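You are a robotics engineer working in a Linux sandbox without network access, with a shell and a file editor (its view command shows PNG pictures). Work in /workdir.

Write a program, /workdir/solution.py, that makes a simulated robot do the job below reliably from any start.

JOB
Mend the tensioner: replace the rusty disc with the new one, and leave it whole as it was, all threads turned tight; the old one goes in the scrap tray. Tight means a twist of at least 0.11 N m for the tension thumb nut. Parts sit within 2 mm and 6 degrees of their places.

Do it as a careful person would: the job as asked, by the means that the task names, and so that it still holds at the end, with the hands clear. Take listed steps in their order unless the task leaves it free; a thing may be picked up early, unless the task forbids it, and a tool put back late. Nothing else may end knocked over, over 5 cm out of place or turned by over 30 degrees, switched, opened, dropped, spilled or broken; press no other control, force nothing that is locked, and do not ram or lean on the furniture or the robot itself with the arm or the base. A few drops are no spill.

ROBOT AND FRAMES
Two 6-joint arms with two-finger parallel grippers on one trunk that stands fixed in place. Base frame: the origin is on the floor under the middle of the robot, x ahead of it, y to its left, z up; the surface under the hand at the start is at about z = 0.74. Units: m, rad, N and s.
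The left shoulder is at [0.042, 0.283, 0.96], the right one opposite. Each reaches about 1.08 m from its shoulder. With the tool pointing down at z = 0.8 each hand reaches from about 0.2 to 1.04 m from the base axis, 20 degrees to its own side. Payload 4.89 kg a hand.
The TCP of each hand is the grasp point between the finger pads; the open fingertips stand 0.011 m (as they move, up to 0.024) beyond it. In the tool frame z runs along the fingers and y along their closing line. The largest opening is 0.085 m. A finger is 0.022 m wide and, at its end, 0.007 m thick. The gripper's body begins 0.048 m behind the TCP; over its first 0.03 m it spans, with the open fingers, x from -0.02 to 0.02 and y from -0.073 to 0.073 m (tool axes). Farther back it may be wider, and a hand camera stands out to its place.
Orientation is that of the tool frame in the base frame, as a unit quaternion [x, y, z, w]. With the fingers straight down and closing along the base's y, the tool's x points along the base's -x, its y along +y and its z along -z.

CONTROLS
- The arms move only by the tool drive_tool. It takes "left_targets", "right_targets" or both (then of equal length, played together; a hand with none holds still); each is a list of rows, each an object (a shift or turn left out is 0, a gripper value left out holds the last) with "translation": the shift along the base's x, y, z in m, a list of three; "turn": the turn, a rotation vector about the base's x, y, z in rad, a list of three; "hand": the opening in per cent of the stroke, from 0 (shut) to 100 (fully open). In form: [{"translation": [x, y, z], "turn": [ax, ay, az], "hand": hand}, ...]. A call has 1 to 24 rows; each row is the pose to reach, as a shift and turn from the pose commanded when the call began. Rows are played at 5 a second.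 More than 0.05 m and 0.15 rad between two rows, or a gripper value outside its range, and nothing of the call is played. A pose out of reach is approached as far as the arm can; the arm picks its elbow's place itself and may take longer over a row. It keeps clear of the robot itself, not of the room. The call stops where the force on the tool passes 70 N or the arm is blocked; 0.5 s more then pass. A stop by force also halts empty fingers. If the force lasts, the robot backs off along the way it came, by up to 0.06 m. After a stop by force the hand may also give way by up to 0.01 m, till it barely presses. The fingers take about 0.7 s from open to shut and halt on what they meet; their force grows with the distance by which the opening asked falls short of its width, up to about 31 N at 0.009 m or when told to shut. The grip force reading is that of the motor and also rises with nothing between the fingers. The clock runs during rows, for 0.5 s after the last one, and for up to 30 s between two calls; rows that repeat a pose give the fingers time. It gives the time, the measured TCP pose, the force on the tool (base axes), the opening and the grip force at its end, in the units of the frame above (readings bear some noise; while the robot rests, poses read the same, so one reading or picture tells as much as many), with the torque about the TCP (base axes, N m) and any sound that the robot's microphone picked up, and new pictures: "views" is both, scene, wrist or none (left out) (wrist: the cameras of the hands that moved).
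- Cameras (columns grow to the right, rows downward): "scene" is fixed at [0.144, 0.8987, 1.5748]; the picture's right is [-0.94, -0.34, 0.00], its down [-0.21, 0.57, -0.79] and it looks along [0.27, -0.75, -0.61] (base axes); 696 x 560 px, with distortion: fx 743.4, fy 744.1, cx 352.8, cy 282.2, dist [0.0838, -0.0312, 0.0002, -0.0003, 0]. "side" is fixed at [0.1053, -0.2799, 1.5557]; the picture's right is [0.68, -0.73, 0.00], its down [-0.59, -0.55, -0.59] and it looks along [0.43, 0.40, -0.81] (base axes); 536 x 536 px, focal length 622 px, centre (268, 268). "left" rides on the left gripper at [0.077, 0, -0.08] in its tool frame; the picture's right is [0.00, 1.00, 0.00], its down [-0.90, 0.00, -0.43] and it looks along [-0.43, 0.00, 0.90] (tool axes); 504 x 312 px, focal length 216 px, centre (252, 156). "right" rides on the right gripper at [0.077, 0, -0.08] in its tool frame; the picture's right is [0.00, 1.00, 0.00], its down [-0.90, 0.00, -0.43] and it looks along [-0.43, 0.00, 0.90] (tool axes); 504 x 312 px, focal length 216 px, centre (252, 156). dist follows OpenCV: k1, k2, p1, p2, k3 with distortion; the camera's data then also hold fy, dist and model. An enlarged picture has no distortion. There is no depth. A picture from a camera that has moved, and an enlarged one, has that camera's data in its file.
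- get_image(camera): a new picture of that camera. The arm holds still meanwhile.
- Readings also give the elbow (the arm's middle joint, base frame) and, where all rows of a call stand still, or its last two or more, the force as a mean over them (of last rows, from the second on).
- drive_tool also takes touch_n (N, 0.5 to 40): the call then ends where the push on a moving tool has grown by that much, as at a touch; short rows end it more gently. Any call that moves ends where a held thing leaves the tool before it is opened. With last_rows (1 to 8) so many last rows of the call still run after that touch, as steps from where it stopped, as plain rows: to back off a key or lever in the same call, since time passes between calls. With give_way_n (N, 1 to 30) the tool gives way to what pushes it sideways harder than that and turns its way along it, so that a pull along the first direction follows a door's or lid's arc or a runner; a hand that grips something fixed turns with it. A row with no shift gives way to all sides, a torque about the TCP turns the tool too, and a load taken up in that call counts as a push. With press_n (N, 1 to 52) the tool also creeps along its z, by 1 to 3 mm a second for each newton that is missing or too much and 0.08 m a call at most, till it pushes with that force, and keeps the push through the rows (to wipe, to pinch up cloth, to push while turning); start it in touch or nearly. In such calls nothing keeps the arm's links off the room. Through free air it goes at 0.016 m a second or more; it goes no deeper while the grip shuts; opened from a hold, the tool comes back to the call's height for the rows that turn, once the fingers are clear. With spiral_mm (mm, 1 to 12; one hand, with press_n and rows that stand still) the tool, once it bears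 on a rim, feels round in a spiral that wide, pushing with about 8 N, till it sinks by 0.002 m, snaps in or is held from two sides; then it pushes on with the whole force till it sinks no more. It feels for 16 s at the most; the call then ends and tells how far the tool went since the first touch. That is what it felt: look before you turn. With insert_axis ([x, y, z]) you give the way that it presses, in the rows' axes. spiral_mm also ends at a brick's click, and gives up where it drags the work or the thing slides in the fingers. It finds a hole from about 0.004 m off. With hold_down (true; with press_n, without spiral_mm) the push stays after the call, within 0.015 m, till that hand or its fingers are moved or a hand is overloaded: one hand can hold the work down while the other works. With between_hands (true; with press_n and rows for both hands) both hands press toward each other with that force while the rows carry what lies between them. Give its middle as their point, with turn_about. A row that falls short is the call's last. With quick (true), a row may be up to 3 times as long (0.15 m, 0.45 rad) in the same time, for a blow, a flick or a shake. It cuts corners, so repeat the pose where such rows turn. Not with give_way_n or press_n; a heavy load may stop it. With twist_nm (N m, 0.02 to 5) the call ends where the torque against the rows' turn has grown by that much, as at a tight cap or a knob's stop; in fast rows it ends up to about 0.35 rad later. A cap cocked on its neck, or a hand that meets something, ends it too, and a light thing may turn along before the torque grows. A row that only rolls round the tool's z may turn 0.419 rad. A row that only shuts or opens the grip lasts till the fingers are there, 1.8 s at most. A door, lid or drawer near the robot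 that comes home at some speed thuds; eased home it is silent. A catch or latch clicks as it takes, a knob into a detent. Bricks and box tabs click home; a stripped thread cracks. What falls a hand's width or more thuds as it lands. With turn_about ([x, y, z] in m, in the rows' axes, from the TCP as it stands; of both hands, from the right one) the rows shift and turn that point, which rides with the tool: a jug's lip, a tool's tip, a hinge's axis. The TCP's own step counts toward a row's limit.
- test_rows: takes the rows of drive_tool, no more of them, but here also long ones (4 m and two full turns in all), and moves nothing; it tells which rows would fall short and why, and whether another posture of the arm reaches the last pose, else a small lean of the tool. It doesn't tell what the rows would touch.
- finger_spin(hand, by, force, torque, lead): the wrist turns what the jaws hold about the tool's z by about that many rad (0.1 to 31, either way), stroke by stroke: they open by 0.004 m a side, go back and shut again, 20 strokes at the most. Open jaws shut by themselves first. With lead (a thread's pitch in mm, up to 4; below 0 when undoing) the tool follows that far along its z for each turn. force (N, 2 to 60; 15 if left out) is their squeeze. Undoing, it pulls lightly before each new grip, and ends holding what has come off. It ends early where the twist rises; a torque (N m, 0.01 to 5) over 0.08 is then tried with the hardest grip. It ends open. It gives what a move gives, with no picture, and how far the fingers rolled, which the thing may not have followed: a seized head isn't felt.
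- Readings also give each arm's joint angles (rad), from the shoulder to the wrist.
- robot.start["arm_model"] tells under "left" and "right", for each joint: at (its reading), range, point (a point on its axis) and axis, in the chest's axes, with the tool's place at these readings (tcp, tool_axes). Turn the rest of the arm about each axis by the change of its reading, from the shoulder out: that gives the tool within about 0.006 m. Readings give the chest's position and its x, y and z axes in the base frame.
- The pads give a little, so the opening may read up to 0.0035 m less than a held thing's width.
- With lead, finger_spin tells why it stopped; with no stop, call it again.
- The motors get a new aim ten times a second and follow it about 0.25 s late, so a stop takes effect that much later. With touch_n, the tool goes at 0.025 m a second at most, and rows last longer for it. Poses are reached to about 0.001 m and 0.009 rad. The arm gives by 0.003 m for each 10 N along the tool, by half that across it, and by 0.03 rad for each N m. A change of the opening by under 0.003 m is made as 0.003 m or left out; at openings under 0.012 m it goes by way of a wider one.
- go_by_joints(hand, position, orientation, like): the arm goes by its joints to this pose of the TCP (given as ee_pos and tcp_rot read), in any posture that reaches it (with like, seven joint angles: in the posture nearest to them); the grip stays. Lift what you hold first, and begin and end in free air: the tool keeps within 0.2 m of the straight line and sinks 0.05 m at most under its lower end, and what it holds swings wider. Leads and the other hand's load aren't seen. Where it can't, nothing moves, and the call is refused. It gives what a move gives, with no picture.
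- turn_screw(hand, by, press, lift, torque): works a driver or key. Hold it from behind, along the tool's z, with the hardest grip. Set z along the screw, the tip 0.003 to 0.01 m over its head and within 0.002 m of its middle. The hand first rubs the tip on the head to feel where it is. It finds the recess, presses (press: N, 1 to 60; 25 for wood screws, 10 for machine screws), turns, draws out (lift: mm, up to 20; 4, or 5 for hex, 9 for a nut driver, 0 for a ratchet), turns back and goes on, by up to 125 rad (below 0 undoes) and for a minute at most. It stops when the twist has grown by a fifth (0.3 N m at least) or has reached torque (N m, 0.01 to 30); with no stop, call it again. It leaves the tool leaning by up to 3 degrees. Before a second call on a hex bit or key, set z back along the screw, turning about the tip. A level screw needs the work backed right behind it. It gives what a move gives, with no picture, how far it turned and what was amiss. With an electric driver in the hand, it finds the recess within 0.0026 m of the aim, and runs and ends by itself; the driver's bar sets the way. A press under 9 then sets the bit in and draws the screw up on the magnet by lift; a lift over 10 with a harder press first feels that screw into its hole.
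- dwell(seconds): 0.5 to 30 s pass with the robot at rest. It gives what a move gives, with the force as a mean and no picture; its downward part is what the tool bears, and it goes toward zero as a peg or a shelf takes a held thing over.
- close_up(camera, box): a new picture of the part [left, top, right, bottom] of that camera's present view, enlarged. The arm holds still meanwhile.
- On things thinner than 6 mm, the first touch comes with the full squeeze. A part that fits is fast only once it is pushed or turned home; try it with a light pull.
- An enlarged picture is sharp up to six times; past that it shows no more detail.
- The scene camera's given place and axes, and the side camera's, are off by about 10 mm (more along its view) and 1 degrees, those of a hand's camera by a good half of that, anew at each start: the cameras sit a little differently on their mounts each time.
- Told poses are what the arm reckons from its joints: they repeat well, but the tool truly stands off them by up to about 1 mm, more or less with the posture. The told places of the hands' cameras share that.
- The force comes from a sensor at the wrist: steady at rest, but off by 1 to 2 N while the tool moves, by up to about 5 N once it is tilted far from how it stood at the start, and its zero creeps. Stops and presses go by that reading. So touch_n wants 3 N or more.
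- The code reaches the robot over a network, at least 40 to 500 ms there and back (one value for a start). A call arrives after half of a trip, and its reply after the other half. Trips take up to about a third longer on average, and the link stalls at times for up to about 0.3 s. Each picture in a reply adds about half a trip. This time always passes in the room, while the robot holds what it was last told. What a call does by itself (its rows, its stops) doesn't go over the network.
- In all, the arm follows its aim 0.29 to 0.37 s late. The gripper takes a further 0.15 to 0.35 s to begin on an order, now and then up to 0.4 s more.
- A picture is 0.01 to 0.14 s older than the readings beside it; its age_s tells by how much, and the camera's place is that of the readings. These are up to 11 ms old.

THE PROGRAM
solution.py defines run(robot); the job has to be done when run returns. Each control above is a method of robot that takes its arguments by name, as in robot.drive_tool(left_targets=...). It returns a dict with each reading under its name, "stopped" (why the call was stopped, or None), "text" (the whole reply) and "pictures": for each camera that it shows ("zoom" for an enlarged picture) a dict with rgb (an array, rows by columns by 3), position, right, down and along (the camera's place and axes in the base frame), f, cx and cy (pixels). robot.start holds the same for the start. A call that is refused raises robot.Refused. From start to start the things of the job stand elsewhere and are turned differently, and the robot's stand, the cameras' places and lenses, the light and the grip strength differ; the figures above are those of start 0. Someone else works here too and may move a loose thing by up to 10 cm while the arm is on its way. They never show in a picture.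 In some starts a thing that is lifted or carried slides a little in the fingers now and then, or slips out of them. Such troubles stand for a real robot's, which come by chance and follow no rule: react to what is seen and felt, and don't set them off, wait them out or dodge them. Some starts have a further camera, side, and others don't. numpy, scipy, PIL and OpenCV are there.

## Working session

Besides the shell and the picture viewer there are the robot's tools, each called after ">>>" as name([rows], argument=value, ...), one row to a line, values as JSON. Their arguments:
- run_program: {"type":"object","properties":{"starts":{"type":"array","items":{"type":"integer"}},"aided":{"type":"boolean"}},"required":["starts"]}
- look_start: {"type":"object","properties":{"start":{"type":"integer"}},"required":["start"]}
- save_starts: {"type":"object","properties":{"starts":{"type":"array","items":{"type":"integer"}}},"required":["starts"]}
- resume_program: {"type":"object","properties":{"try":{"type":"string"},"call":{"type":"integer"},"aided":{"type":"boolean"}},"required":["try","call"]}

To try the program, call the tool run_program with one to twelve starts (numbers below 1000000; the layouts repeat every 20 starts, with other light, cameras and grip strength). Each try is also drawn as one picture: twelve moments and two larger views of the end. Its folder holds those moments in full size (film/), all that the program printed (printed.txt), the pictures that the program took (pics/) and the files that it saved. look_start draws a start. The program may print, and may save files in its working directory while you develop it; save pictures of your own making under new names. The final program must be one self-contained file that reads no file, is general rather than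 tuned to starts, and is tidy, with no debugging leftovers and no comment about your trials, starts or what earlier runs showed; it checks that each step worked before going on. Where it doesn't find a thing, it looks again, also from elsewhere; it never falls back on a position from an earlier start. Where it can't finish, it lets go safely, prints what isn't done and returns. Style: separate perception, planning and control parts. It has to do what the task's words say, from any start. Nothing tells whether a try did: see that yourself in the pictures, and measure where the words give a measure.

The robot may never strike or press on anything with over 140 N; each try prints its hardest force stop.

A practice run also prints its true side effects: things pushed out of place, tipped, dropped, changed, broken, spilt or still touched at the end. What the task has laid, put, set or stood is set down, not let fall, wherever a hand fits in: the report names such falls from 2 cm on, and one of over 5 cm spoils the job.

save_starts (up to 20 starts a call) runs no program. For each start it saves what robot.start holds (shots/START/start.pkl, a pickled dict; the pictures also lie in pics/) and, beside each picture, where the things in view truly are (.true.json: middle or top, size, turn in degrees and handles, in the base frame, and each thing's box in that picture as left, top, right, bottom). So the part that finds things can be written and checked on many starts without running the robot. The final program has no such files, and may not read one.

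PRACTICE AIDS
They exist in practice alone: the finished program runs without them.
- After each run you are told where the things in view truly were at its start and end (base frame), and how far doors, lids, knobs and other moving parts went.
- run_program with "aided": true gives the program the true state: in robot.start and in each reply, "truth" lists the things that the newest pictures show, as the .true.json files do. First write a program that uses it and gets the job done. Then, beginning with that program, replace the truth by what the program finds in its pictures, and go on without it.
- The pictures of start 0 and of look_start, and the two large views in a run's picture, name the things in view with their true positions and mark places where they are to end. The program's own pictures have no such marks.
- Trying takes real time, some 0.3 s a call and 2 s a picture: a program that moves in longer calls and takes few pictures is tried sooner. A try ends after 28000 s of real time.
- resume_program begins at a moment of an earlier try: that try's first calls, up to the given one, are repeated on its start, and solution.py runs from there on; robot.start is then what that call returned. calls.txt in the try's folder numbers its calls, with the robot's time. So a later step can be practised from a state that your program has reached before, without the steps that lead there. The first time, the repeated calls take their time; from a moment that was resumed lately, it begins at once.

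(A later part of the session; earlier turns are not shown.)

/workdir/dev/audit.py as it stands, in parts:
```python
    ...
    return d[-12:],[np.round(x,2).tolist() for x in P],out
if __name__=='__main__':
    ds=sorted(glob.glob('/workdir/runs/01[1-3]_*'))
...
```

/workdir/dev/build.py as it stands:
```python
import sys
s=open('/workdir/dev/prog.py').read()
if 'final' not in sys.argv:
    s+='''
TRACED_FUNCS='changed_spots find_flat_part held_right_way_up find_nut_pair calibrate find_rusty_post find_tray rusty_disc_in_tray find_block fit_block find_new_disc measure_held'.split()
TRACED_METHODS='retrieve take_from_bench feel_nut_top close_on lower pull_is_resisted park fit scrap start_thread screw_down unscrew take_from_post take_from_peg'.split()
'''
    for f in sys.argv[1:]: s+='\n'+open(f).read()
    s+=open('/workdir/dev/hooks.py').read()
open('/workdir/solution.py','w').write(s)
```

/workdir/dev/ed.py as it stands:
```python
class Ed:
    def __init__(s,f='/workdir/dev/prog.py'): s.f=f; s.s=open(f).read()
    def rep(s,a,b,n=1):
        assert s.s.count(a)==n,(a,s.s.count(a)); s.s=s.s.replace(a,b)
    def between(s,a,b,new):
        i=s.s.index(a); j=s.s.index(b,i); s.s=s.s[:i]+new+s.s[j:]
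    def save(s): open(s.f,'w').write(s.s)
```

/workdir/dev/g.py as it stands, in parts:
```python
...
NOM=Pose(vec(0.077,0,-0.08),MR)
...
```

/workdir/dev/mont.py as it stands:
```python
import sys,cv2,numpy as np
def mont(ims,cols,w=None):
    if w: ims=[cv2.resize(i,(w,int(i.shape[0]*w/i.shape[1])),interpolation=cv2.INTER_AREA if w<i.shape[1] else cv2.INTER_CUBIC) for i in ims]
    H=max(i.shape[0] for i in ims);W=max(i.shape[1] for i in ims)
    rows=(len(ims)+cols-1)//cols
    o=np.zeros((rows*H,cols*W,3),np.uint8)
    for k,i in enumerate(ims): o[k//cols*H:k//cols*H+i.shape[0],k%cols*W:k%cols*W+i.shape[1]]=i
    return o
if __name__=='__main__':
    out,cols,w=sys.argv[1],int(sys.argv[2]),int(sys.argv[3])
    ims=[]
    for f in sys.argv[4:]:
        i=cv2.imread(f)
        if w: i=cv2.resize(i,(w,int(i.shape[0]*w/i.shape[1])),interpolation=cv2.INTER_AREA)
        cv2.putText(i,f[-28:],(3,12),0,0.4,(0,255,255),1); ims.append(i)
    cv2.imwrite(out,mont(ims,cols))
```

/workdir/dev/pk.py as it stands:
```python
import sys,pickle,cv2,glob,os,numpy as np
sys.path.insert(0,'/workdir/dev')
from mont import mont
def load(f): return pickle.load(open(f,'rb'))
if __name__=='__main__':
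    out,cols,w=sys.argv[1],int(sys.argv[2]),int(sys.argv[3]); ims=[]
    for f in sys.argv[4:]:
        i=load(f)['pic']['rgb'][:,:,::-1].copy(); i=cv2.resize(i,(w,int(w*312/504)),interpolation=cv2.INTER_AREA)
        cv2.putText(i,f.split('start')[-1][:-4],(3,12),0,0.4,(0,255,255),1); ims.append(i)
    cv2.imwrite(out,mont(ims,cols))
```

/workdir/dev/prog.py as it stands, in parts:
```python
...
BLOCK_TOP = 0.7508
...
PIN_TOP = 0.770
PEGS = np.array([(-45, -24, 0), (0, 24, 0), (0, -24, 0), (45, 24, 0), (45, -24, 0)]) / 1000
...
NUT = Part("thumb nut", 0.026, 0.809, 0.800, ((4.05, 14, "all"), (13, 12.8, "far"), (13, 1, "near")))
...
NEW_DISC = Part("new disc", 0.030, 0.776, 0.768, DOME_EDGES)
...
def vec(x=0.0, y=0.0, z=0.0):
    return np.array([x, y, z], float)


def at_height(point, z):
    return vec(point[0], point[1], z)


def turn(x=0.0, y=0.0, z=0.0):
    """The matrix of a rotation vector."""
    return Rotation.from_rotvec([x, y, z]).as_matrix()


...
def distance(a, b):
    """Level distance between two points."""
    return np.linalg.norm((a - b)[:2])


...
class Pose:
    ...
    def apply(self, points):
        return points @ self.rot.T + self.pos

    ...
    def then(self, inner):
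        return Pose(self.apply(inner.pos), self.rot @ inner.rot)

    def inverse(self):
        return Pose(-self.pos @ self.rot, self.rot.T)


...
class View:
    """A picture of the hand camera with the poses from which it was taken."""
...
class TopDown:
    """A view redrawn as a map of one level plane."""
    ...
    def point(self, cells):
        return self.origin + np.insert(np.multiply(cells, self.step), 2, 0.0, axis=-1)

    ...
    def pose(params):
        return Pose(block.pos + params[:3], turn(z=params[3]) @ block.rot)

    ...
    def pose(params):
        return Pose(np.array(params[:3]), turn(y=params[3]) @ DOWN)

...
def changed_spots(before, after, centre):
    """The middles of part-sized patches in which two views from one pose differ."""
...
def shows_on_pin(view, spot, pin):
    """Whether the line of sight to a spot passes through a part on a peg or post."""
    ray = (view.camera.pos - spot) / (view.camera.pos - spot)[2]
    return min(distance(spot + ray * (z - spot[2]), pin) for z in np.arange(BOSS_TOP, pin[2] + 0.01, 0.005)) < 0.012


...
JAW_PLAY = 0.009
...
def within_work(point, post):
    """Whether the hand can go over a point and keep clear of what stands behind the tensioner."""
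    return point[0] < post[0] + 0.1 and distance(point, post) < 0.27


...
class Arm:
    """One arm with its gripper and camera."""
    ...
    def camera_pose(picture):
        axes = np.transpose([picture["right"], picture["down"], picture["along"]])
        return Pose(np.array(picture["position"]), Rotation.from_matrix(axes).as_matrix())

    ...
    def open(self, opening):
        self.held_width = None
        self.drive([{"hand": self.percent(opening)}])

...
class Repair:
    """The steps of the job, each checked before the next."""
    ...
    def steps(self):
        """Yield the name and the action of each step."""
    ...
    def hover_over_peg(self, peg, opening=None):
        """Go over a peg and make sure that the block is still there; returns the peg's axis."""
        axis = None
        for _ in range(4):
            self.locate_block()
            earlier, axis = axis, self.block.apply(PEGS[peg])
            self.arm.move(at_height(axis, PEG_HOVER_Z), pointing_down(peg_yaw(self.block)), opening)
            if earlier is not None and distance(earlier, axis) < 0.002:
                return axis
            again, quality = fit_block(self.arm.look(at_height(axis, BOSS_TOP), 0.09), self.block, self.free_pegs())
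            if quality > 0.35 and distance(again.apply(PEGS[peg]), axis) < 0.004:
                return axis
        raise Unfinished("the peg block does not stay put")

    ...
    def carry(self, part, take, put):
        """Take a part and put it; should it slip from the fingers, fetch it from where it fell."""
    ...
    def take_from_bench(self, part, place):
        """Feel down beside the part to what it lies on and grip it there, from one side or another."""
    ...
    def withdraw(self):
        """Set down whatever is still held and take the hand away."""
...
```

```bash
cd /workdir && cat dev/r.py dev/g.py | head -60; cat dev/x_drops.py | head -50
```

```text
# views out of a hooked run
from g import *
import re,json,os
def run_views(d,what):
    """yield (view, log line) for each traced call `what` in a run folder"""
    start,calls=pickle.load(open(d+'/rec.pkl','rb'))
    L=open(d+'/log.txt').read().split('\n')
    tool0=Pose(np.array(start['left_ee_pos']),Rotation.from_quat(start['left_tcp_rot']).as_matrix())
    told=tool0.inverse().then(Arm.camera_pose(start['pictures']['left']))
    mount=told; n=0; level=0; first=True
    for l in L:
        m=re.match(r'  #(\d+) ',l)
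        if m: n=int(m[1])
        m=re.match(r'\* calibrate -> \[\(\[(.*?)\] r\[(.*?)\]\)',l)
        if m: mount=Pose(np.array(eval(m[1]))/1000,turn(*np.radians(eval(m[2]))))
        if l.startswith('* feel_nut_top ->') and first:
            level=float(l.split()[-1])-NUT_TOP; first=False; mount=Pose(mount.pos-vec(z=level),mount.rot)
        if l.startswith('* '+what) or (what=='close' and 'close_ ' in l):
            k=n
            while calls[k-1][0]!='close_up': k-=1
            j=k
            while 'left_ee_pos' not in calls[j-1][2]: j-=1
            pic=dict(calls[k-1][2]['pictures']['zoom']); pic['rgb']=cv2.imread(sorted(glob.glob(d+'/pics/*_zoom.png'),key=lambda f:int(f.split('/')[-1].split('_')[0]))[sum(c[0]=='close_up' for c in calls[:k])-1])[:,:,::-1].copy()
            v=View(pic,Pose(np.array(calls[j-1][2]['left_ee_pos'])-vec(z=level),Arm.camera_pose(pic).rot@told.rot.T),mount)
            v.rgb=pic['rgb']; v.name=d.split('start')[-1]+'#%d'%k; v.width=calls[j-1][2]['left_gripper_width']
            yield v,l
PARTS={p.name:p for p in (NUT,SPRING,WASHER,UPPER_DISC,RUSTY_DISC,NEW_DISC)}
import sys,glob,pickle,numpy as np,cv2
sys.path.insert(0,'/workdir/dev')
import prog
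from prog import *
from pk import load
from mont import mont
np.set_printoptions(precision=3,suppress=True,linewidth=200)
s_,c_=0.43,np.sqrt(1-0.43**2)
MR=np.array([[0,1,0],[-c_,0,-s_],[-s_,0,c_]]).T
NOM=Pose(vec(0.077,0,-0.08),MR)
MOUNTS=pickle.load(open('/workdir/dev/mounts.pkl','rb'))
def view(f,mount=NOM):
    d=load(f); p=d['pic']
    v=View(p,Pose(np.array(d['pos']),Arm.camera_pose(p).rot@MR.T),mount); v.rgb=p['rgb']; v.truth=d['truth']; v.name=f.split('start')[-1][:-4]; v.width=d['width']
    return v
def cview(f):
    s=int(f.split('start')[-1].split('/')[0]); return view(f,Pose(*MOUNTS[s][:2]))
def draw(v,*pts,scale=2,gamma=0.7,text=None):
    im=((v.rgb[:,:,::-1]/255.)**gamma*255).astype(np.uint8); im=cv2.resize(im,None,fx=scale,fy=scale,interpolation=cv2.INTER_CUBIC)
    for P,c in zip(pts,[(0,255,0),(0,0,255),(255,0,0),(0,255,255)]*5):
        for p in np.reshape(P,(-1,2)):
            if np.all(np.abs(p)<5000): cv2.circle(im,tuple(int(x) for x in ((p+0.5)*scale-0.5)*16),int(12*max(1,scale/1.5)),c,-1,cv2.LINE_AA,4)
    cv2.putText(im,getattr(v,'name','')+' '+(text or ''),(3,14),0,0.5,(0,255,255),1)
    return im
def T(v,name): return [t for t in v.truth if t['name']==name and ('centre' in t or 'top' in t)]
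import pickle as _p
def run(robot):
    r=Repair(robot); r.survey(); arm=r.arm
    rng=np.random.default_rng(int(abs(robot.start['left_ee_pos'][0])*1e4))
    names={NUT:'tension thumb nut',SPRING:'tension spring',WASHER:'release washer',UPPER_DISC:'disc',RUSTY_DISC:'rusty disc',NEW_DISC:'disc'}
    def pack(v): return dict(rgb=arm.reply['pictures']['zoom']['rgb'],f=v.focal,c=v.centre,tool=(v.tool.pos,v.tool.rot),mount=(arm.mount.pos,arm.mount.rot),truth=arm.reply.get('truth'))
    out=[]; prev=pack(r.look_over())
    for part in (NUT,SPRING,WASHER,UPPER_DISC,RUSTY_DISC,NEW_DISC):
        try:
            (r.unscrew if part is NUT else r.take_from_peg if part is NEW_DISC else r.take_from_post)(part)
        except Unfinished as e:
            print(e); break
        goal=r.tray if part is RUSTY_DISC else r.block.pos
        p=r.post+(goal-r.post)*rng.uniform(0.15,1.1)+vec(*rng.uniform(-.02,.02,2))
        arm.move(at_height(p,0.88),DOWN); arm.move(at_height(p,rng.uniform(0.85,0.89))); arm.open(part.diameter+0.008)
        now=pack(r.look_over())
        old=[t['centre'] for t in prev['truth'] if 'centre' in t]
        c=[t for t in now['truth'] if t['name']==names[part] and min(np.linalg.norm(np.subtract(t['centre'],o)) for o in old)>0.008]
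        rec=dict(part=part.name,before=prev,after=now,post=r.post,posts=r.posts,block=(r.block.pos,r.block.rot),lost=p,true=c[0] if c else None); prev=now
        print(part.name[:5],*((np.round((np.array(c[0]['centre'])-at_height(p,0))*1000).astype(int).tolist(),c[0]['tilt']) if c else ['unseen']),end='; ')
        if c and c[0]['centre'][0]<r.post[0]+0.11 and distance(np.array(c[0]['centre']),r.post)<0.33:
            s=np.array(c[0]['centre'])+vec(*rng.uniform(-.004,.004,2)); s[2]=BLOCK_TOP
            arm.move(overhead(s),DOWN); rec['near']=s; rec['close']=pack(arm.look(s,0.04))
        out.append(rec)
    _p.dump(out,open('drops.pkl','wb'))
```

```bash
cd /workdir && python3 dev/ana.py runs/024_start75; grep -n -A22 '^  #78 ' runs/024_start75/log.txt | cut -c1-230; diff <(cut -d' ' -f1,4 runs/024_start75/calls.txt) <(cut -d' ' -f1,4 runs/023_start73/calls.txt) | head; paste <(sed -n 76,86p runs/024_start75/calls.txt) <(sed -n 76,86p runs/023_start75/calls.txt)
```

```text
75 cal 0.83 0.88 top 0.8229 0.8229 blk [1.3 1.3] q0.66 tray [6. 2.] spin 9.983 hq0.75 
     th:-0.8,21.5 sp:-1.3,24.8 wa:-1.5,25.0 up:-0.4,22.9 ne:-0.2,20.9 up:-0.9,21.3 wa:-0.4,21.5 sp:+0.1,24.9 th:+0.3,20.6 th:+0.3,20.5
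     615 615 612 617 753 833 874 904 144
97:  #78 drive_ t154.3 [0.6649, 0.1639, 0.8406] j2.855 w0.0255 F[0.2, 0.5, 0.3] T-0.02 {'touch_n': 5}  
98-* pull_is_resisted -> False
99-  #79 drive_ t155.7 [0.6648, 0.1639, 0.87] j2.855 w0.0255 F[0.7, 0.3, -1.1] T0.0   
100-  #80 drive_ t157.9 [0.6649, 0.1637, 0.8701] j0.005 w0.0255 F[-0.3, 0.5, -0.4] T-0.01   
101-* unscrew thumb nut -> None
102-  #81 drive_ t159.9 [0.7949, 0.2957, 0.8895] j-0.014 w0.0255 F[0.3, -0.2, -0.4] T0.03   
103-  #82 close_ tNone None j0 wNone FNone T0   
104-* find_block -> ([765.2, 295.2, 0.0] r[-0.0, -0.0, -90.0])
105-* fit_block -> [([765.2, 295.2, -0.7] r[-0.0, -0.0, -90.3]) 0.9163]
106-  #83 drive_ t162.5 [0.7412, 0.3405, 0.8403] j0.698 w0.0255 F[0.5, 0.1, 0.1] T0.01   
107-  #84 close_ tNone None j0 wNone FNone T0   
108-* fit_block -> [([765.1, 295.8, -0.2] r[-0.0, -0.0, -90.2]) 0.6575]
109-  #85 close_ tNone None j0 wNone FNone T0   
110-* measure_held thumb nut -> [([-0.8, 0.4, 21.5] r[-0.0, -179.8, -0.0]) 0.8431]
111-  #86 drive_ t164.6 [0.7409, 0.3393, 0.7954] j0.7 w0.0255 F[0.2, 0.8, 0.3] T0.02   
112-  #87 drive_ t166.7 [0.7412, 0.3395, 0.7829] j0.7 w0.0255 F[0.4, 0.6, 0.1] T0.02 {'touch_n': 4} stopped in row 5 (left hand): touch 
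113-* lower -> 0.7615
114-  #88 drive_ t168.1 [0.7412, 0.3396, 0.783] j0.696 w0.0352 F[0.4, 0.5, 0.5] T0.04   
115-  #89 drive_ t170.1 [0.741, 0.3394, 0.8704] j0.696 w0.0352 F[-0.2, 0.9, -0.4] T-0.02   
116-* park thumb nut -> None
117-  #90 drive_ t172.3 [0.6646, 0.1643, 0.8698] j0.195 w0.0253 F[0.3, 0.4, 0.2] T0.01   
118-  #91 drive_ t173.5 [0.6652, 0.1642, 0.8361] j0.197 w0.0253 F[0.2, 0.7, 0.2] T0.0   
119-  #92 drive_ t175.3 [0.6647, 0.1643, 0.8153] j0.197 w0.0253 F[0.1, 0.7, 0.5] T0.02 {'touch_n': 6}  
31c31
< 31 close_up
---
> 31 drive_tool
80c80
< 80 drive_tool
---
> 80 close_up
83,85c83,85
< 83 drive_tool
76 148.7 s drive_tool	76 147.1 s drive_tool
77 152.3 s drive_tool	77 150.7 s drive_tool
78 154.3 s drive_tool	78 152.7 s drive_tool
79 155.7 s drive_tool	79 154.1 s drive_tool
80 157.9 s drive_tool	80 156.3 s drive_tool
81 159.9 s drive_tool	81 158.3 s drive_tool
82 160.1 s close_up	82 158.5 s close_up
83 162.5 s drive_tool	83 160.7 s drive_tool
84 162.7 s close_up	84 162.3 s drive_tool
85 162.9 s close_up	85 163.7 s drive_tool
86 164.6 s drive_tool	86 165.0 s drive_tool
```

```bash
cd /workdir && grep -n 'calibrate\|feel_nut_top\|find_tray\|find_new' runs/024_start75/log.txt | cut -c1-220 | head; cat runs/023_start75/pics/111_zoom.json; cat > dev/a75.py <<'EOF'
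from g import *
import json,re
L=open('/workdir/runs/024_start75/log.txt').read().split('\n')
cal=[l for l in L if l.startswith('* calibrate')][-1]
m=re.match(r'\* calibrate -> \[\(\[(.*?)\] r\[(.*?)\]\) (\[\[.*\]\])',cal)
mount=Pose(np.array(eval(m[1]))/1000,turn(*np.radians(eval(m[2])))); posts=np.array(eval(m[3]))/1000
def pv(n,d='/workdir/runs/023_start75',mount=mount):
    j=json.load(open(f'{d}/pics/{n:03d}_zoom.json')); rgb=cv2.imread(f'{d}/pics/{n:03d}_zoom.png')[:,:,::-1].copy()
    j['rgb']=rgb
    tool=Arm.camera_pose(j).then(NOM.inverse())
    v=View(j,tool,mount); v.rgb=rgb; v.name=str(n); return v
if __name__=='__main__':
    a,b=pv(29),pv(111)
    post=posts[np.argmax(posts[:,1])]
    print(a.tool.pos,b.tool.pos,post)
    sp=changed_spots(a,b,post); print(sp)
    block=Pose(vec(0.7652,0.2952,0),turn(z=np.radians(-90.3)))
    pins=[at_height(block.apply(p),PIN_TOP) for p in PEGS]+list(posts)
    for s in sp: print(s,within_work(s,post),[shows_on_pin(b,s,p) for p in pins])
EOF
cd dev && python3 a75.py
```

```text
11:* calibrate -> [([71.7, -2.4, -79.9] r[-19.8, -19.7, 88.7]) [[665.5, 164.1, 823.0], [664.1, 96.4, 823.0]] 0.8311]
18:* calibrate -> [([72.4, -4.3, -79.6] r[-20.1, -19.6, 87.3]) [[664.8, 164.1, 823.0], [665.0, 96.4, 823.0]] 0.8821]
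25:* feel_nut_top -> 0.8229
37:* find_tray -> [727.8, 21.7, 744.0]
42:* find_new_disc -> 4
192:* find_tray -> [733.3, 20.3, 744.0]
199:* find_tray -> [733.6, 20.2, 744.0]
354:* feel_nut_top -> 0.8229
{"position": [0.5368, 0.164, 1.1803], "right": [0.0014, 1.0, 0.0025], "down": [0.9039, -0.0023, 0.4278], "along": [0.4278, 0.0017, -0.9039], "f": 215.6, "cx": 252.0, "cy": 156.0, "age_s": 0.111}[0.614 0.164 1.1  ] [0.614 0.164 1.1  ] [0.665 0.164 0.823]
[array([0.772, 0.325, 0.751]), array([0.684, 0.164, 0.751])]
[0.772 0.325 0.751] False [np.False_, np.False_, np.False_, np.False_, np.False_, np.False_, np.False_]
[0.684 0.164 0.751] True [np.False_, np.False_, np.False_, np.False_, np.False_, np.True_, np.False_]
```

```bash
cd /workdir && ls shots | tr '\n' ' '; python3 - <<'EOF'
import json,glob,numpy as np,pickle
for s in range(20):
    T=[]
    for f in glob.glob(f'shots/{s}/**/*.true.json',recursive=True):
        j=json.load(open(f)); T+= j if isinstance(j,list) else j.get('things',j.get('truth',[]))
    g=lambda n:{tuple(t.get('centre',t.get('top'))):t for t in T if t['name']==n}
    r=list(g('rusty disc'))
    if not r: print(s,'none'); continue
    p=np.array(r[0])
    print(s,'post',p[:2],'block',[(np.array(k)-p)[:2].round(3).tolist() for k in g('peg block')],'tray',[(np.array(k)-p)[:2].round(3).tolist() for k in g('scrap tray')][:1],'leaf',[((np.array(k)-p)[:2].round(3).tolist(),t.get('size'),t.get('yaw',t.get('turn'))) for k,t in g('leaflet').items()])
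for f in sorted(glob.glob('runs/*/drops.pkl')):
    out=pickle.load(open(f,'rb'))
    print(f.split('/')[1],'; '.join(r['part'][:5]+' '+(str(np.round((np.array(r['true']['centre'])-np.r_[r['lost'][:2],0])*1000).astype(int).tolist())+' t%s'%r['true']['tilt'] if r['true'] else 'unseen') for r in out))
EOF
```

```text
0 1 10 11 12 13 14 15 16 17 18 19 2 3 4 5 6 7 8 9 0 post [0.565 0.014] block [[-0.069, 0.15]] tray [[-0.123, -0.107]] leaf []
1 post [0.565 0.014] block [] tray [[-0.117, -0.104]] leaf [([0.287, -0.126], [0.42, 0.193, 0.265], -90.0)]
2 post [0.565 0.064] block [] tray [[0.034, -0.2]] leaf []
3 post [0.565 0.014] block [] tray [[-0.029, -0.237]] leaf []
4 post [0.565 0.064] block [] tray [[-0.117, -0.096]] leaf []
5 post [0.565 0.064] block [[-0.108, 0.168]] tray [[-0.011, -0.213]] leaf []
6 post [0.565 0.064] block [] tray [[-0.094, -0.224]] leaf []
7 post [0.565 0.014] block [[-0.006, 0.168]] tray [[0.031, -0.196]] leaf []
8 post [0.565 0.064] block [[-0.009, 0.185]] tray [[0.031, -0.231]] leaf []
9 post [0.565 0.064] block [] tray [[-0.023, -0.225]] leaf [([0.234, -0.123], [0.42, 0.193, 0.265], -76.0)]
10 post [0.565 0.064] block [] tray [[-0.145, -0.09]] leaf [([0.228, -0.172], [0.42, 0.193, 0.265], -91.0)]
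11 post [0.565 0.064] block [] tray [[-0.033, -0.219]] leaf []
12 post [0.565 0.064] block [] tray [[-0.032, -0.189]] leaf []
13 post [0.615 0.114] block [] tray [[-0.076, -0.206]] leaf []
14 post [0.565 0.064] block [] tray [[-0.12, -0.163]] leaf []
15 post [0.665 0.164] block [] tray [[0.068, -0.144]] leaf []
16 post [0.565 0.114] block [] tray [[-0.056, -0.196]] leaf []
17 post [0.615 0.114] block [] tray [[-0.022, -0.217]] leaf []
18 post [0.565 0.064] block [] tray [[-0.11, -0.196]] leaf []
19 post [0.565 0.014] block [[-0.062, 0.18]] tray [[0.085, -0.029]] leaf [([0.268, -0.102], [0.42, 0.193, 0.265], -86.0)]
020_start1 thumb [-1, 0, 759] t0; sprin [-35, -124, 749] t0; washe [-12, 4, 751] t90; upper [-1, 0, 768] t179; rusty [-28, -31, 742] t180; new d [3, 2, 754] t0
020_start12 thumb [2, 20, 764] t148; sprin [0, 1, 749] t0; washe [33, 37, 743] t0; upper [1, -7, 754] t180; rusty [-28, 13, 754] t180; new d [-52, 41, 749] t143
020_start15 thumb [-33, 199, 752] t90; sprin [124, 111, 748] t90; washe [-6, -2, 751] t60; upper [-21, 1, 748] t147; rusty [10, -52, 746] t0
020_start4 thumb [1, -2, 764] t29; sprin [1, 0, 761] t0; washe unseen; upper [-1, -10, 742] t0; rusty [1, -26, 746] t0
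020_start5 thumb [42, -23, 747] t180; sprin [-1, 0, 749] t0; washe [0, 1, 743] t0; upper [2, -45, 742] t180; rusty [-15, -10, 766] t75; new d [27, 23, 754] t180
020_start8 thumb [0, 1, 759] t0; sprin [-135, 161, 748] t90; washe [-1, -1, 755] t0; upper [-4, -13, 754] t180; rusty [4, -4, 742] t180; new d [42, -93, 742] t180
```

```bash
cd /workdir && for d in runs/01[1-9]_* runs/02[1-4]_*; do [ -f $d/log.txt ] && python3 - $d <<'EOF'
import sys,re
d=sys.argv[1]
L=open(d+'/log.txt').read().split('\n')
held=[re.match(r'\* measure_held (.*) -> \[\(\[(.*?)\] r\[(.*?)\]\) (.*)\]',l) for l in L]; held=[m for m in held if m]
inj=any(l.startswith('!') for l in L)
if held and not inj:
    print(d.split('/')[1][4:].replace('start',''),' '.join(f"{eval(m[2])[2]:.0f}"+('*' if abs(eval(m[2])[0])>1.6 or abs(eval(m[3])[1]%360-180)>3 else '') for m in held),'LEFT' if any('left the tool' in l for l in L) else '')
EOF
done
```

```text
20 21 25 25 23 21 20 21 24 20 20 
31 21 25 24 23 20 20 21 25 20 20 
26 21 25 25 23 21 21 21 25 20 20 
32 22 25 25 23 20 21 20 25 21 21 
33 19 25 25 23 20 21 21 25 20 20 
34 21 24 24 22 20 20 20 24 20 20 
35 21 24 24 22 20 20 20 24 19 19 
36 22 26 25 23 21 21 22 25 20 20 
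37 21 25 24 23 20 20 21 25 21 21 
38 21 25 25 21 20 21 22 25 20 20 
39 21 24 25 23 20 20 19 25 20 20 
41 21 24 25 23 21 21 22 25 20 20 
1006 21 24 24 23 20 20 21 24 21 21 
2015 22 25 25 22 21 20 22 25 20 20 
30013 21 25 25 22 20 20 21 25 20 17 
400019 21 25 25 23 20 21 21 24 21 21 
42 21 24 25 23 20 20 21 25 20 20 
43 21 25 24 23 20 20 21 24 21 21 
44 19 24 24 23 20 20 21 24 20 20 
45 21 25 25 22 21 20 21 24 20 20 
47 21 24 25 22 20 20 21 24 20 20 
48 20 25 25 23 20 20 22 24 20 20 
49 21 24 24 23 19 20 21 24 20 20 
50 20 25 25 23 20 21 21 24 20 20 
60 21 25 25 23 21 21 21 25 20 20 
61 21 25 25 22 21 20 22 25 20 18 
62 21 24 25 22 20 20 21 24 19 19 
63 21 25 24 23 20 20 21 25 20 20 
64 21 25 25 23 21 20 21 25 21 21 
65 21 25 24 23 20 21 21 24 18 18 
66 20 24 24 22 20 20 20 24 20 20 
67 20 24 23 22 20 20 20 24 20 20 
68 21 24 24 23 20 21 21 24 20 20 
69 21 26 24 23 21 21 22 25 20 20 
70 21 25 24 23 20 20 21 24 20 20 
71 21 25 25 23 21 21 22 24 21 21 
75 22 25 25 23 21 21 22 25 21 20 
```

```bash
cd /workdir && python3 - <<'EOF'
import sys; sys.path.insert(0,'dev')
from ed import Ed
e=Ed()
e.between('def within_work(','def lookouts_near','''def within_work(point, post, stands):
    """Whether a point lies at one of the stands, or near the post and clear of what is behind it."""
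    at_a_stand = any(distance(point, stand) < 0.09 for stand in stands)
    return at_a_stand or (point[0] < post[0] + 0.1 and distance(point, post) < 0.27)


def roomy_yaws(part, place, pins):
    """Tool yaws for gripping a loose part, first those that keep the fingers away from the pins."""

    def room(yaw):
        finger = turn(z=yaw) @ vec(y=part.diameter / 2 + JAW_PLAY)
        return min(0.035, *(distance(place + side * finger, pin) for side in (-1, 1) for pin in pins))

    return sorted((0, 0.8, -0.8, 1.5, 0.4, -0.4, 1.2, -1.2), key=room, reverse=True)[:4]


''')
e.rep('''    old, new = (TopDown(view, BLOCK_TOP, 0.0015, centre, 0.27) for view in (before, after))''','''    old, new = (TopDown(view, BLOCK_TOP, 0.0015, centre, 0.33) for view in (before, after))''')
e.rep('''        spots = [spot for spot in changed_spots(self.reference, view, self.post) if within_work(spot, self.post)]
''','''        spots = changed_spots(self.reference, view, self.post)
        spots = [spot for spot in spots if within_work(spot, self.post, (self.block.pos, self.tray))]
''')
e.rep('''            return self.take_from_bench(part, place)
''','''            return self.take_from_bench(part, place, roomy_yaws(part, place, pins))
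''')
e.rep('''    def take_from_bench(self, part, place):''','''    def take_from_bench(self, part, place, yaws):''')
e.rep('''        for yaw in (0, 0.8, -0.8, 1.5):
''','''        for yaw in yaws:
''')
e.save()
EOF
cat > dev/res75.py <<'EOF'
# dev only: go on from the real slip in try 023_start75 (call 83)
import json as _json
def run(robot):
    first=robot.get_image(camera='left'); second=robot.get_image(camera='right')
    robot.start={**robot.start,'pictures':{**first['pictures'],**second['pictures']}}
    print(robot.start['stopped'],robot.start['left_gripper_width'],robot.start['left_ee_pos'])
    r=Repair(robot); arm=r.arm
    arm.mount=Pose(vec(72.4,-4.3,-79.6)/1000,turn(*np.radians([-20.1,-19.6,87.3])))
    r.posts=np.array([[664.8,164.1,823.0],[665.0,96.4,823.0]])/1000; r.post=r.posts[0]
    r.block=Pose(vec(0.7652,0.2952,0),turn(z=np.radians(-90.3))); r.tray=vec(0.7278,0.0217,0.744); r.pegs={NEW_DISC:4}; r.strokes=7
    j=_json.loads(REF_JSON); j['rgb']=cv2.imdecode(np.frombuffer(__import__('base64').b64decode(REF_PNG),np.uint8),1)[:,:,::-1].copy()
    r.reference=View(j,Arm.camera_pose(j).then(arm.told_mount.inverse()),arm.mount)
    try:
        r.carry(NUT,partial(r.retrieve,lost_at=arm.pose.pos),r.park)
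        for _,step in list(r.steps())[2:]: step()
        print('done')
    except Unfinished as e: print('stopped',e)
    r.withdraw()
EOF
python3 - <<'EOF'
import base64
d='/workdir/runs/023_start75/pics/029_zoom'
open('/workdir/dev/res75_data.py','w').write('REF_JSON=%r\nREF_PNG=%r\n'%(open(d+'.json').read(),base64.b64encode(open(d+'.png','rb').read()).decode()))
EOF
python3 dev/build.py dev/res75_data.py dev/res75.py; grep -c pull_is_resisted runs/024_start75/log.txt; grep pull_is_resisted runs/024_start75/log.txt | head -9
```

```text
9
* pull_is_resisted -> True
* pull_is_resisted -> True
* pull_is_resisted -> True
* pull_is_resisted -> True
* pull_is_resisted -> True
* pull_is_resisted -> True
* pull_is_resisted -> True
* pull_is_resisted -> False
* pull_is_resisted -> True
```

>>> resume_program(try="023_start75", call=83)

```text
start 75: the program crashed; ended at 243 s after 51 calls; force stops 0; side effects: none; picture: runs/025_start75/film.png
truly, at the start (base frame, m): disc middle [0.741, 0.25, 0.764], turned -91.0 degrees; disc middle [0.665, 0.164, 0.783], turned -90.0 degrees; release washer middle [0.665, 0.164, 0.788], turned -90.0 degrees; tension spring middle [0.665, 0.164, 0.8], turned -90.0 degrees; disc middle [0.665, 0.096, 0.778], turned -90.0 degrees; disc middle [0.665, 0.096, 0.783], turned -90.0 degrees; release washer middle [0.665, 0.096, 0.788], turned -90.0 degrees; tension spring middle [0.665, 0.096, 0.8], turned -90.0 degrees; tension thumb nut middle [0.665, 0.164, 0.816], turned -90.0 degrees; tension thumb nut middle [0.665, 0.096, 0.816], turned -90.0 degrees; rusty disc middle [0.665, 0.164, 0.778], turned -90.0 degrees; scrap tray top [0.733, 0.02, 0.744], turned 76.0 degrees; eyelet anvil middle [0.61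, -0.185, 0.76], turned -90.0 degrees; peg block middle [0.765, 0.295, 0.755], turned -91.0 degrees; hook anvil middle [0.61, -0.225, 0.76], turned -90.0 degrees; eyelet anvil middle [0.61, -0.265, 0.76], turned -90.0 degrees
truly, at the end (base frame, m): disc middle [0.741, 0.25, 0.764], turned -91.0 degrees; disc middle [0.665, 0.164, 0.783], turned -90.0 degrees; release washer middle [0.665, 0.164, 0.788], turned -90.0 degrees; tension spring middle [0.665, 0.164, 0.8], turned -90.0 degrees; disc middle [0.665, 0.096, 0.778], turned -90.0 degrees; disc middle [0.665, 0.096, 0.783], turned -90.0 degrees; release washer middle [0.665, 0.096, 0.788], turned -90.0 degrees; tension spring middle [0.665, 0.096, 0.8], turned -90.0 degrees; tension thumb nut middle [0.642, 0.544, 0.747], turned 146.0 degrees; tension thumb nut middle [0.665, 0.096, 0.816], turned -90.0 degrees; rusty disc middle [0.665, 0.164, 0.778], turned -90.0 degrees; scrap tray top [0.733, 0.02, 0.744], turned 76.0 degrees; hook punch middle [0.61, -0.655, 0.768], turned -90.0 degrees; eyelet anvil middle [0.61, -0.185, 0.76], turned -90.0 degrees; scrap tray middle [0.733, 0.02, 0.751], turned 76.0 degrees; eyelet punch middle [0.61, -0.695, 0.768], turned -90.0 degrees
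stopped in row 7 (left hand): the held thing left the tool; the commanded pose is now the measured one 0.0 [0.7419, 0.3412, 0.8394]
stopped the thumb nut could not be gripped on its peg
Traceback (most recent call last):
  File "solution.py", line 1201, in run
    _pk.dump(({**robot.start,'pictures':{'left':robot.start['pictures']['left'],'right':robot.start['pictures']['right']}},rec.calls),open('rec.pkl','wb'))
                                                ~~~~~~~~~~~~~~~~~~~~~~~^^^^^^^^
KeyError: 'left'
```

```bash
cd /workdir && F=""; for s in 72 73 74 76 77 78 79 80 81 82 83; do for f in runs/023_start$s/pics/0{28,29,30,31}_zoom.png; do [ -f $f ] && { F="$F $f"; break; }; done; done; python3 dev/mont.py dev/m1.png 3 504 $F $(ls runs/025_start75/pics/*zoom.png | head -1)
```

```text
(no output)
```

View /workdir/dev/m1.png

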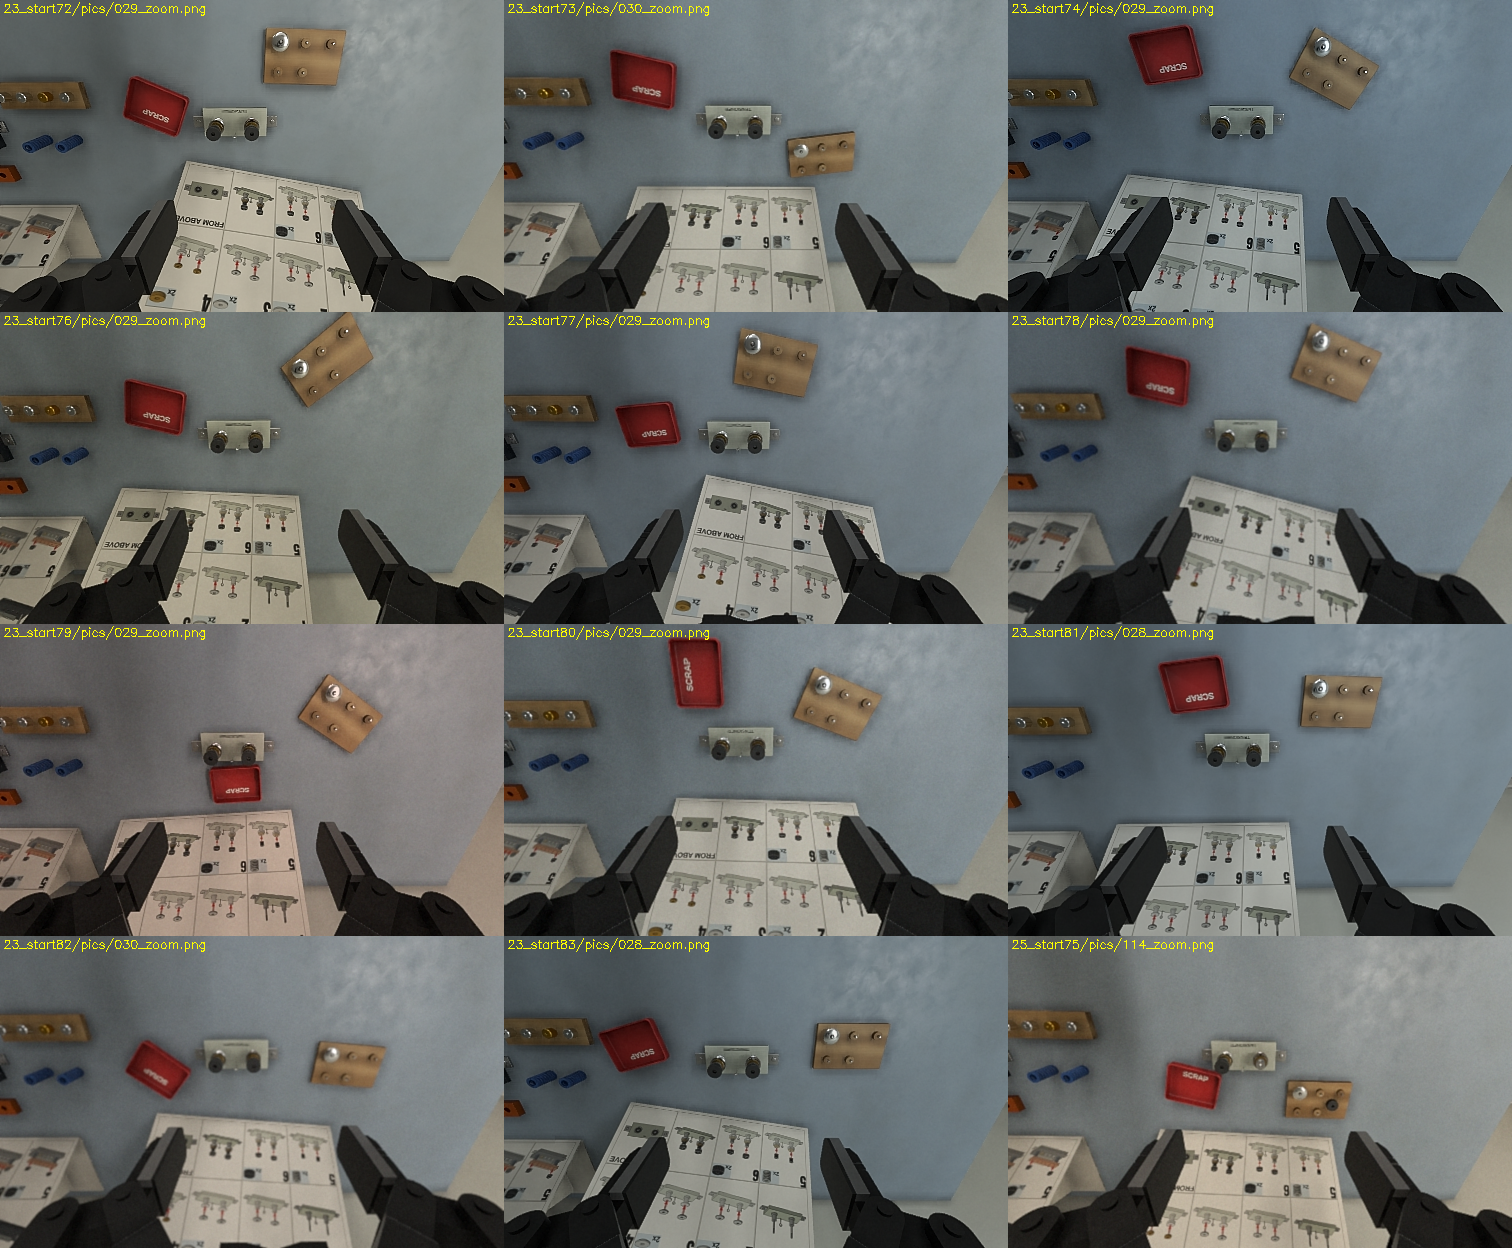

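```bash
cd /workdir && cut -c1-210 runs/025_start75/log.txt | head -52; python3 dev/mont.py dev/m1.png 3 504 $(ls runs/025_start75/pics/*zoom.png | sed -n 2,7p)
```

```text
  #1 get_im tNone None j0 wNone FNone T0   ['taken']
  #2 get_im tNone None j0 wNone FNone T0   ['taken']
  #3 drive_ t162.9 [0.7419, 0.3412, 0.8393] j0.691 w0.0348 F[0.7, 0.3, -0.1] T0.0   
  #4 drive_ t164.4 [0.7419, 0.341, 0.8702] j0.691 w0.0348 F[0.2, 0.4, -0.3] T0.0   
  #5 drive_ t165.6 [0.7419, 0.341, 0.8702] j-0.002 w0.0348 F[0.5, 0.4, -0.8] T0.0   
  #6 drive_ t168.2 [0.6147, 0.1637, 1.1004] j0.215 w0.0851 F[0.2, 0.1, 0.1] T-0.01   
  #7 close_ tNone None j0 wNone FNone T0   
* changed_spots -> [[774.0, 324.5, 750.8] [684.6, 164.0, 750.8]]
  #8 drive_ t171.4 [0.8038, 0.3245, 0.8902] j-0.049 w0.0851 F[-0.1, 0.7, 0.2] T0.01   
  #9 close_ tNone None j0 wNone FNone T0   
* find_flat_part thumb nut -> [769.5, 325.5, 755.0]
  #10 drive_ t174.7 [0.7697, 0.3254, 0.87] j-1.257 w0.0348 F[0.1, 0.6, -0.4] T0.02   
  #11 drive_ t179.3 [0.7697, 0.3254, 0.8154] j-1.255 w0.0348 F[0.3, 0.4, 0.0] T0.0 {'touch_n': 4}  
  #12 drive_ t183.2 [0.7698, 0.3252, 0.7746] j-1.255 w0.0348 F[0.3, 0.4, 0.9] T0.02 {'touch_n': 4} stopped in row 16 (left hand): touch 
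  #13 drive_ t184.4 [0.7697, 0.3251, 0.776] j-1.255 w0.0348 F[0.3, 0.7, 0.3] T0.03   
  #14 drive_ t185.8 [0.7697, 0.3251, 0.776] j-1.255 w0.0255 F[-0.1, 0.8, 0.3] T0.02   
  #15 drive_ t187.8 [0.7693, 0.3251, 0.87] j-1.255 w0.0255 F[0.4, 0.5, -0.2] T-0.02   
  #16 close_ tNone None j0 wNone FNone T0   
* measure_held thumb nut -> [([-0.6, 0.3, 24.3] r[-0.0, -179.8, -0.0]) 0.7423]
* measure_held thumb nut -> [([-0.6, 0.3, 24.3] r[-0.0, -179.8, -0.0]) 0.7423]
* held_right_way_up thumb nut -> True
* take_from_bench thumb nut -> None
* retrieve thumb nut -> None
  #17 drive_ t190.8 [0.7926, 0.2984, 0.8881] j-0.148 w0.0 F[0.6, 0.1, 0.0] T-0.01  stopped in row 9 (left hand): the held thing left the tool 
* park raised Dropped('a part slipped from the fingers')
  #18 drive_ t192.4 [0.7925, 0.2984, 0.8879] j-0.148 w0.0348 F[0.7, 0.2, -0.3] T-0.01   
  #19 drive_ t193.4 [0.7925, 0.2984, 0.8879] j0.003 w0.0348 F[-0.1, 1.0, -0.1] T0.0   
  #20 drive_ t196.1 [0.6144, 0.1644, 1.1] j0.213 w0.0851 F[0.3, 0.8, 0.2] T0.0   
  #21 close_ tNone None j0 wNone FNone T0   
* changed_spots -> [[684.2, 163.8, 750.8]]
  #22 drive_ t199.0 [0.7956, 0.2954, 0.8893] j-0.019 w0.0851 F[0.0, 0.3, -0.2] T0.0   
  #23 close_ tNone None j0 wNone FNone T0   
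* find_block -> ([765.2, 294.5, 0.0] r[-0.0, -0.0, -90.0])
* fit_block -> [([765.3, 294.8, -0.8] r[-0.0, -0.0, -90.3]) 0.9163]
  #24 drive_ t201.6 [0.7895, 0.2944, 0.8397] j0.763 w0.0348 F[0.2, 0.3, 0.9] T0.05   
  #25 close_ tNone None j0 wNone FNone T0   
* fit_block -> [([765.3, 295.3, -0.7] r[-0.0, -0.0, -90.3]) 0.7453]
  #26 drive_ t203.1 [0.7885, 0.295, 0.8073] j0.761 w0.0348 F[0.8, 0.3, 0.1] T0.03   
  #27 drive_ t205.1 [0.7894, 0.2949, 0.7822] j0.761 w0.0348 F[0.1, 0.2, 0.2] T0.03 {'touch_n': 6}  
  #28 drive_ t206.5 [0.7894, 0.2949, 0.7823] j0.77 w0.0156 F[0.0, 0.4, 0.6] T0.01   
  #29 drive_ t208.1 [0.7893, 0.2949, 0.7823] j0.77 w0.0352 F[0.1, 0.2, 0.6] T0.03   
* close_on thumb nut -> False
  #30 drive_ t210.1 [0.7892, 0.295, 0.8702] j0.77 w0.0352 F[-0.1, 0.4, -0.1] T0.0   
  #31 drive_ t212.3 [0.7954, 0.2948, 0.8897] j-0.014 w0.0352 F[0.0, 0.6, -0.1] T0.0   
  #32 close_ tNone None j0 wNone FNone T0   
* find_block -> ([765.2, 293.7, 0.0] r[-0.0, -0.0, -90.0])
* fit_block -> [([765.2, 294.4, -0.5] r[-0.0, -0.0, -90.3]) 0.8953]
  #33 drive_ t214.9 [0.7891, 0.2939, 0.84] j0.77 w0.0352 F[-0.2, 0.4, 0.4] T0.02   
  #34 close_ tNone None j0 wNone FNone T0   
* fit_block -> [([765.5, 295.2, -0.9] r[-0.0, -0.0, -90.4]) 0.7454]
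  #35 drive_ t216.4 [0.7893, 0.2939, 0.8078] j0.768 w0.0352 F[0.1, 0.0, 0.2] T0.03   
  #36 drive_ t218.4 [0.7894, 0.294, 0.782] j0.768 w0.0352 F[-0.1, 0.2, -0.2] T0.02 {'touch_n': 6}  
```

View /workdir/dev/m1.png

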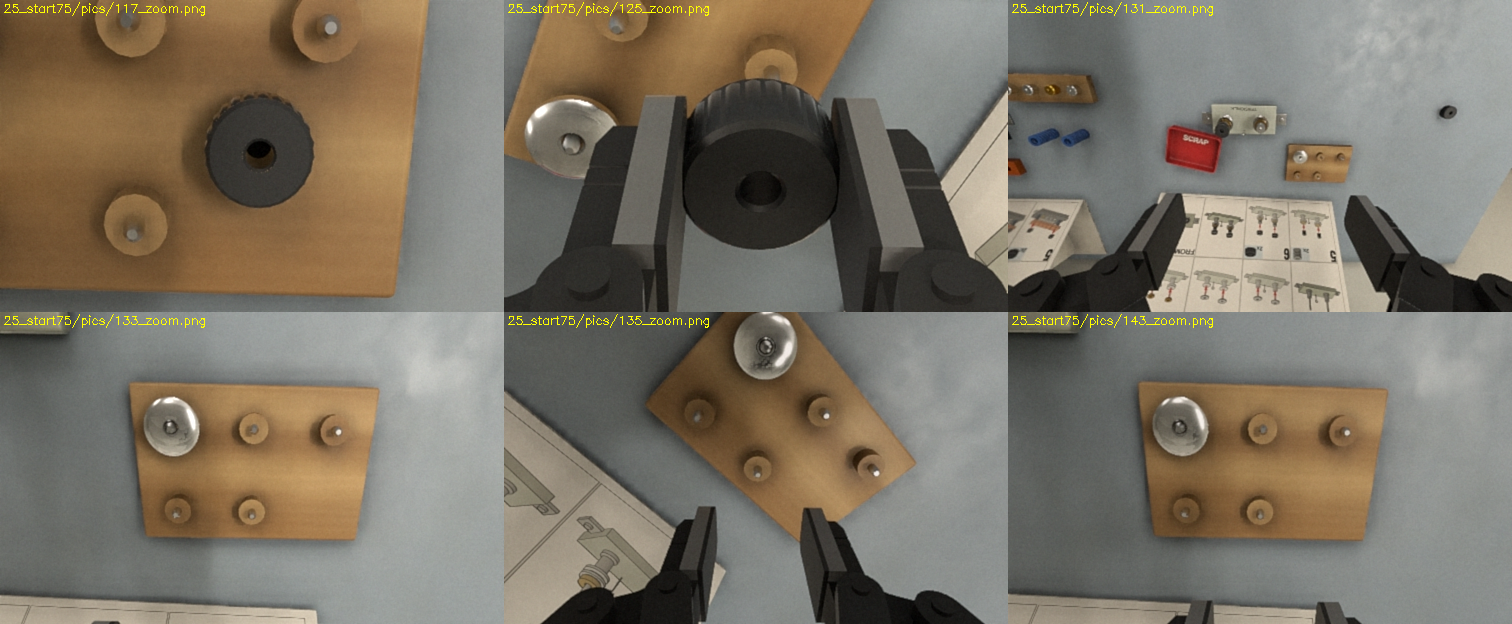

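```bash
cd /workdir && python3 - <<'EOF'
import sys; sys.path.insert(0,'dev')
from ed import Ed
e=Ed()
e.between('def within_work(','def roomy_yaws','''def within_work(point, post, stands):
    """Whether a point lies at one of the stands, or clear of what is behind and right of the post."""
    ahead, left, _ = point - post
    return any(distance(point, stand) < 0.09 for stand in stands) or (ahead < 0.1 and left > -0.27)


''')
e.rep('''TopDown(view, BLOCK_TOP, 0.0015, centre, 0.33)''','''TopDown(view, BLOCK_TOP, 0.0015, centre)''')
e.rep('''        for _ in range(4):
            try:
                take(part)''','''        for _ in range(6):
            try:
                take(part)''')
e.save()
e=Ed('/workdir/dev/hooks.py')
e.rep("_pk.dump(({**robot.start,'pictures':{'left':robot.start['pictures']['left'],'right':robot.start['pictures']['right']}},rec.calls)","_pk.dump(({**rec.start,'pictures':{'left':rec.start['pictures']['left'],'right':rec.start['pictures']['right']}},rec.calls)")
e.save()
EOF
python3 dev/build.py dev/res75_data.py dev/res75.py
```

```text
(no output)
```

>>> resume_program(try="023_start75", call=83)

```text
start 75: the program ran to its end; ended at 521 s after 192 calls; force stops 0; side effects: none; picture: runs/026_start75/film.png
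truly, at the start (base frame, m): disc middle [0.741, 0.25, 0.764], turned -91.0 degrees; disc middle [0.665, 0.164, 0.783], turned -90.0 degrees; release washer middle [0.665, 0.164, 0.788], turned -90.0 degrees; tension spring middle [0.665, 0.164, 0.8], turned -90.0 degrees; disc middle [0.665, 0.096, 0.778], turned -90.0 degrees; disc middle [0.665, 0.096, 0.783], turned -90.0 degrees; release washer middle [0.665, 0.096, 0.788], turned -90.0 degrees; tension spring middle [0.665, 0.096, 0.8], turned -90.0 degrees; tension thumb nut middle [0.665, 0.164, 0.816], turned -90.0 degrees; tension thumb nut middle [0.665, 0.096, 0.816], turned -90.0 degrees; rusty disc middle [0.665, 0.164, 0.778], turned -90.0 degrees; scrap tray top [0.733, 0.02, 0.744], turned 76.0 degrees; eyelet anvil middle [0.61, -0.185, 0.76], turned -90.0 degrees; peg block middle [0.765, 0.295, 0.755], turned -91.0 degrees; hook anvil middle [0.61, -0.225, 0.76], turned -90.0 degrees; eyelet anvil middle [0.61, -0.265, 0.76], turned -90.0 degrees
truly, at the end (base frame, m): disc middle [0.664, 0.164, 0.778], turned -135.0 degrees; disc middle [0.665, 0.164, 0.783], turned -90.0 degrees; release washer middle [0.665, 0.164, 0.788], turned -90.0 degrees; tension spring middle [0.664, 0.164, 0.8], turned -90.0 degrees; disc middle [0.665, 0.096, 0.778], turned -90.0 degrees; disc middle [0.665, 0.096, 0.783], turned -90.0 degrees; release washer middle [0.665, 0.096, 0.788], turned -90.0 degrees; tension spring middle [0.665, 0.096, 0.8], turned -90.0 degrees; tension thumb nut middle [0.665, 0.164, 0.816], turned 27.0 degrees; tension thumb nut middle [0.665, 0.096, 0.816], turned -90.0 degrees; rusty disc middle [0.733, 0.02, 0.746], turned -101.0 degrees; scrap tray top [0.733, 0.02, 0.744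], turned 76.0 degrees; eyelet anvil middle [0.61, -0.185, 0.76], turned -90.0 degrees; hook punch middle [0.61, -0.655, 0.768], turned -90.0 degrees; scrap tray middle [0.733, 0.02, 0.751], turned 76.0 degrees; eyelet punch middle [0.61, -0.695, 0.768], turned -90.0 degrees
None 0.0255 [0.7418, 0.3412, 0.8403]
done
calls 192 sim 520.5 real 434
```

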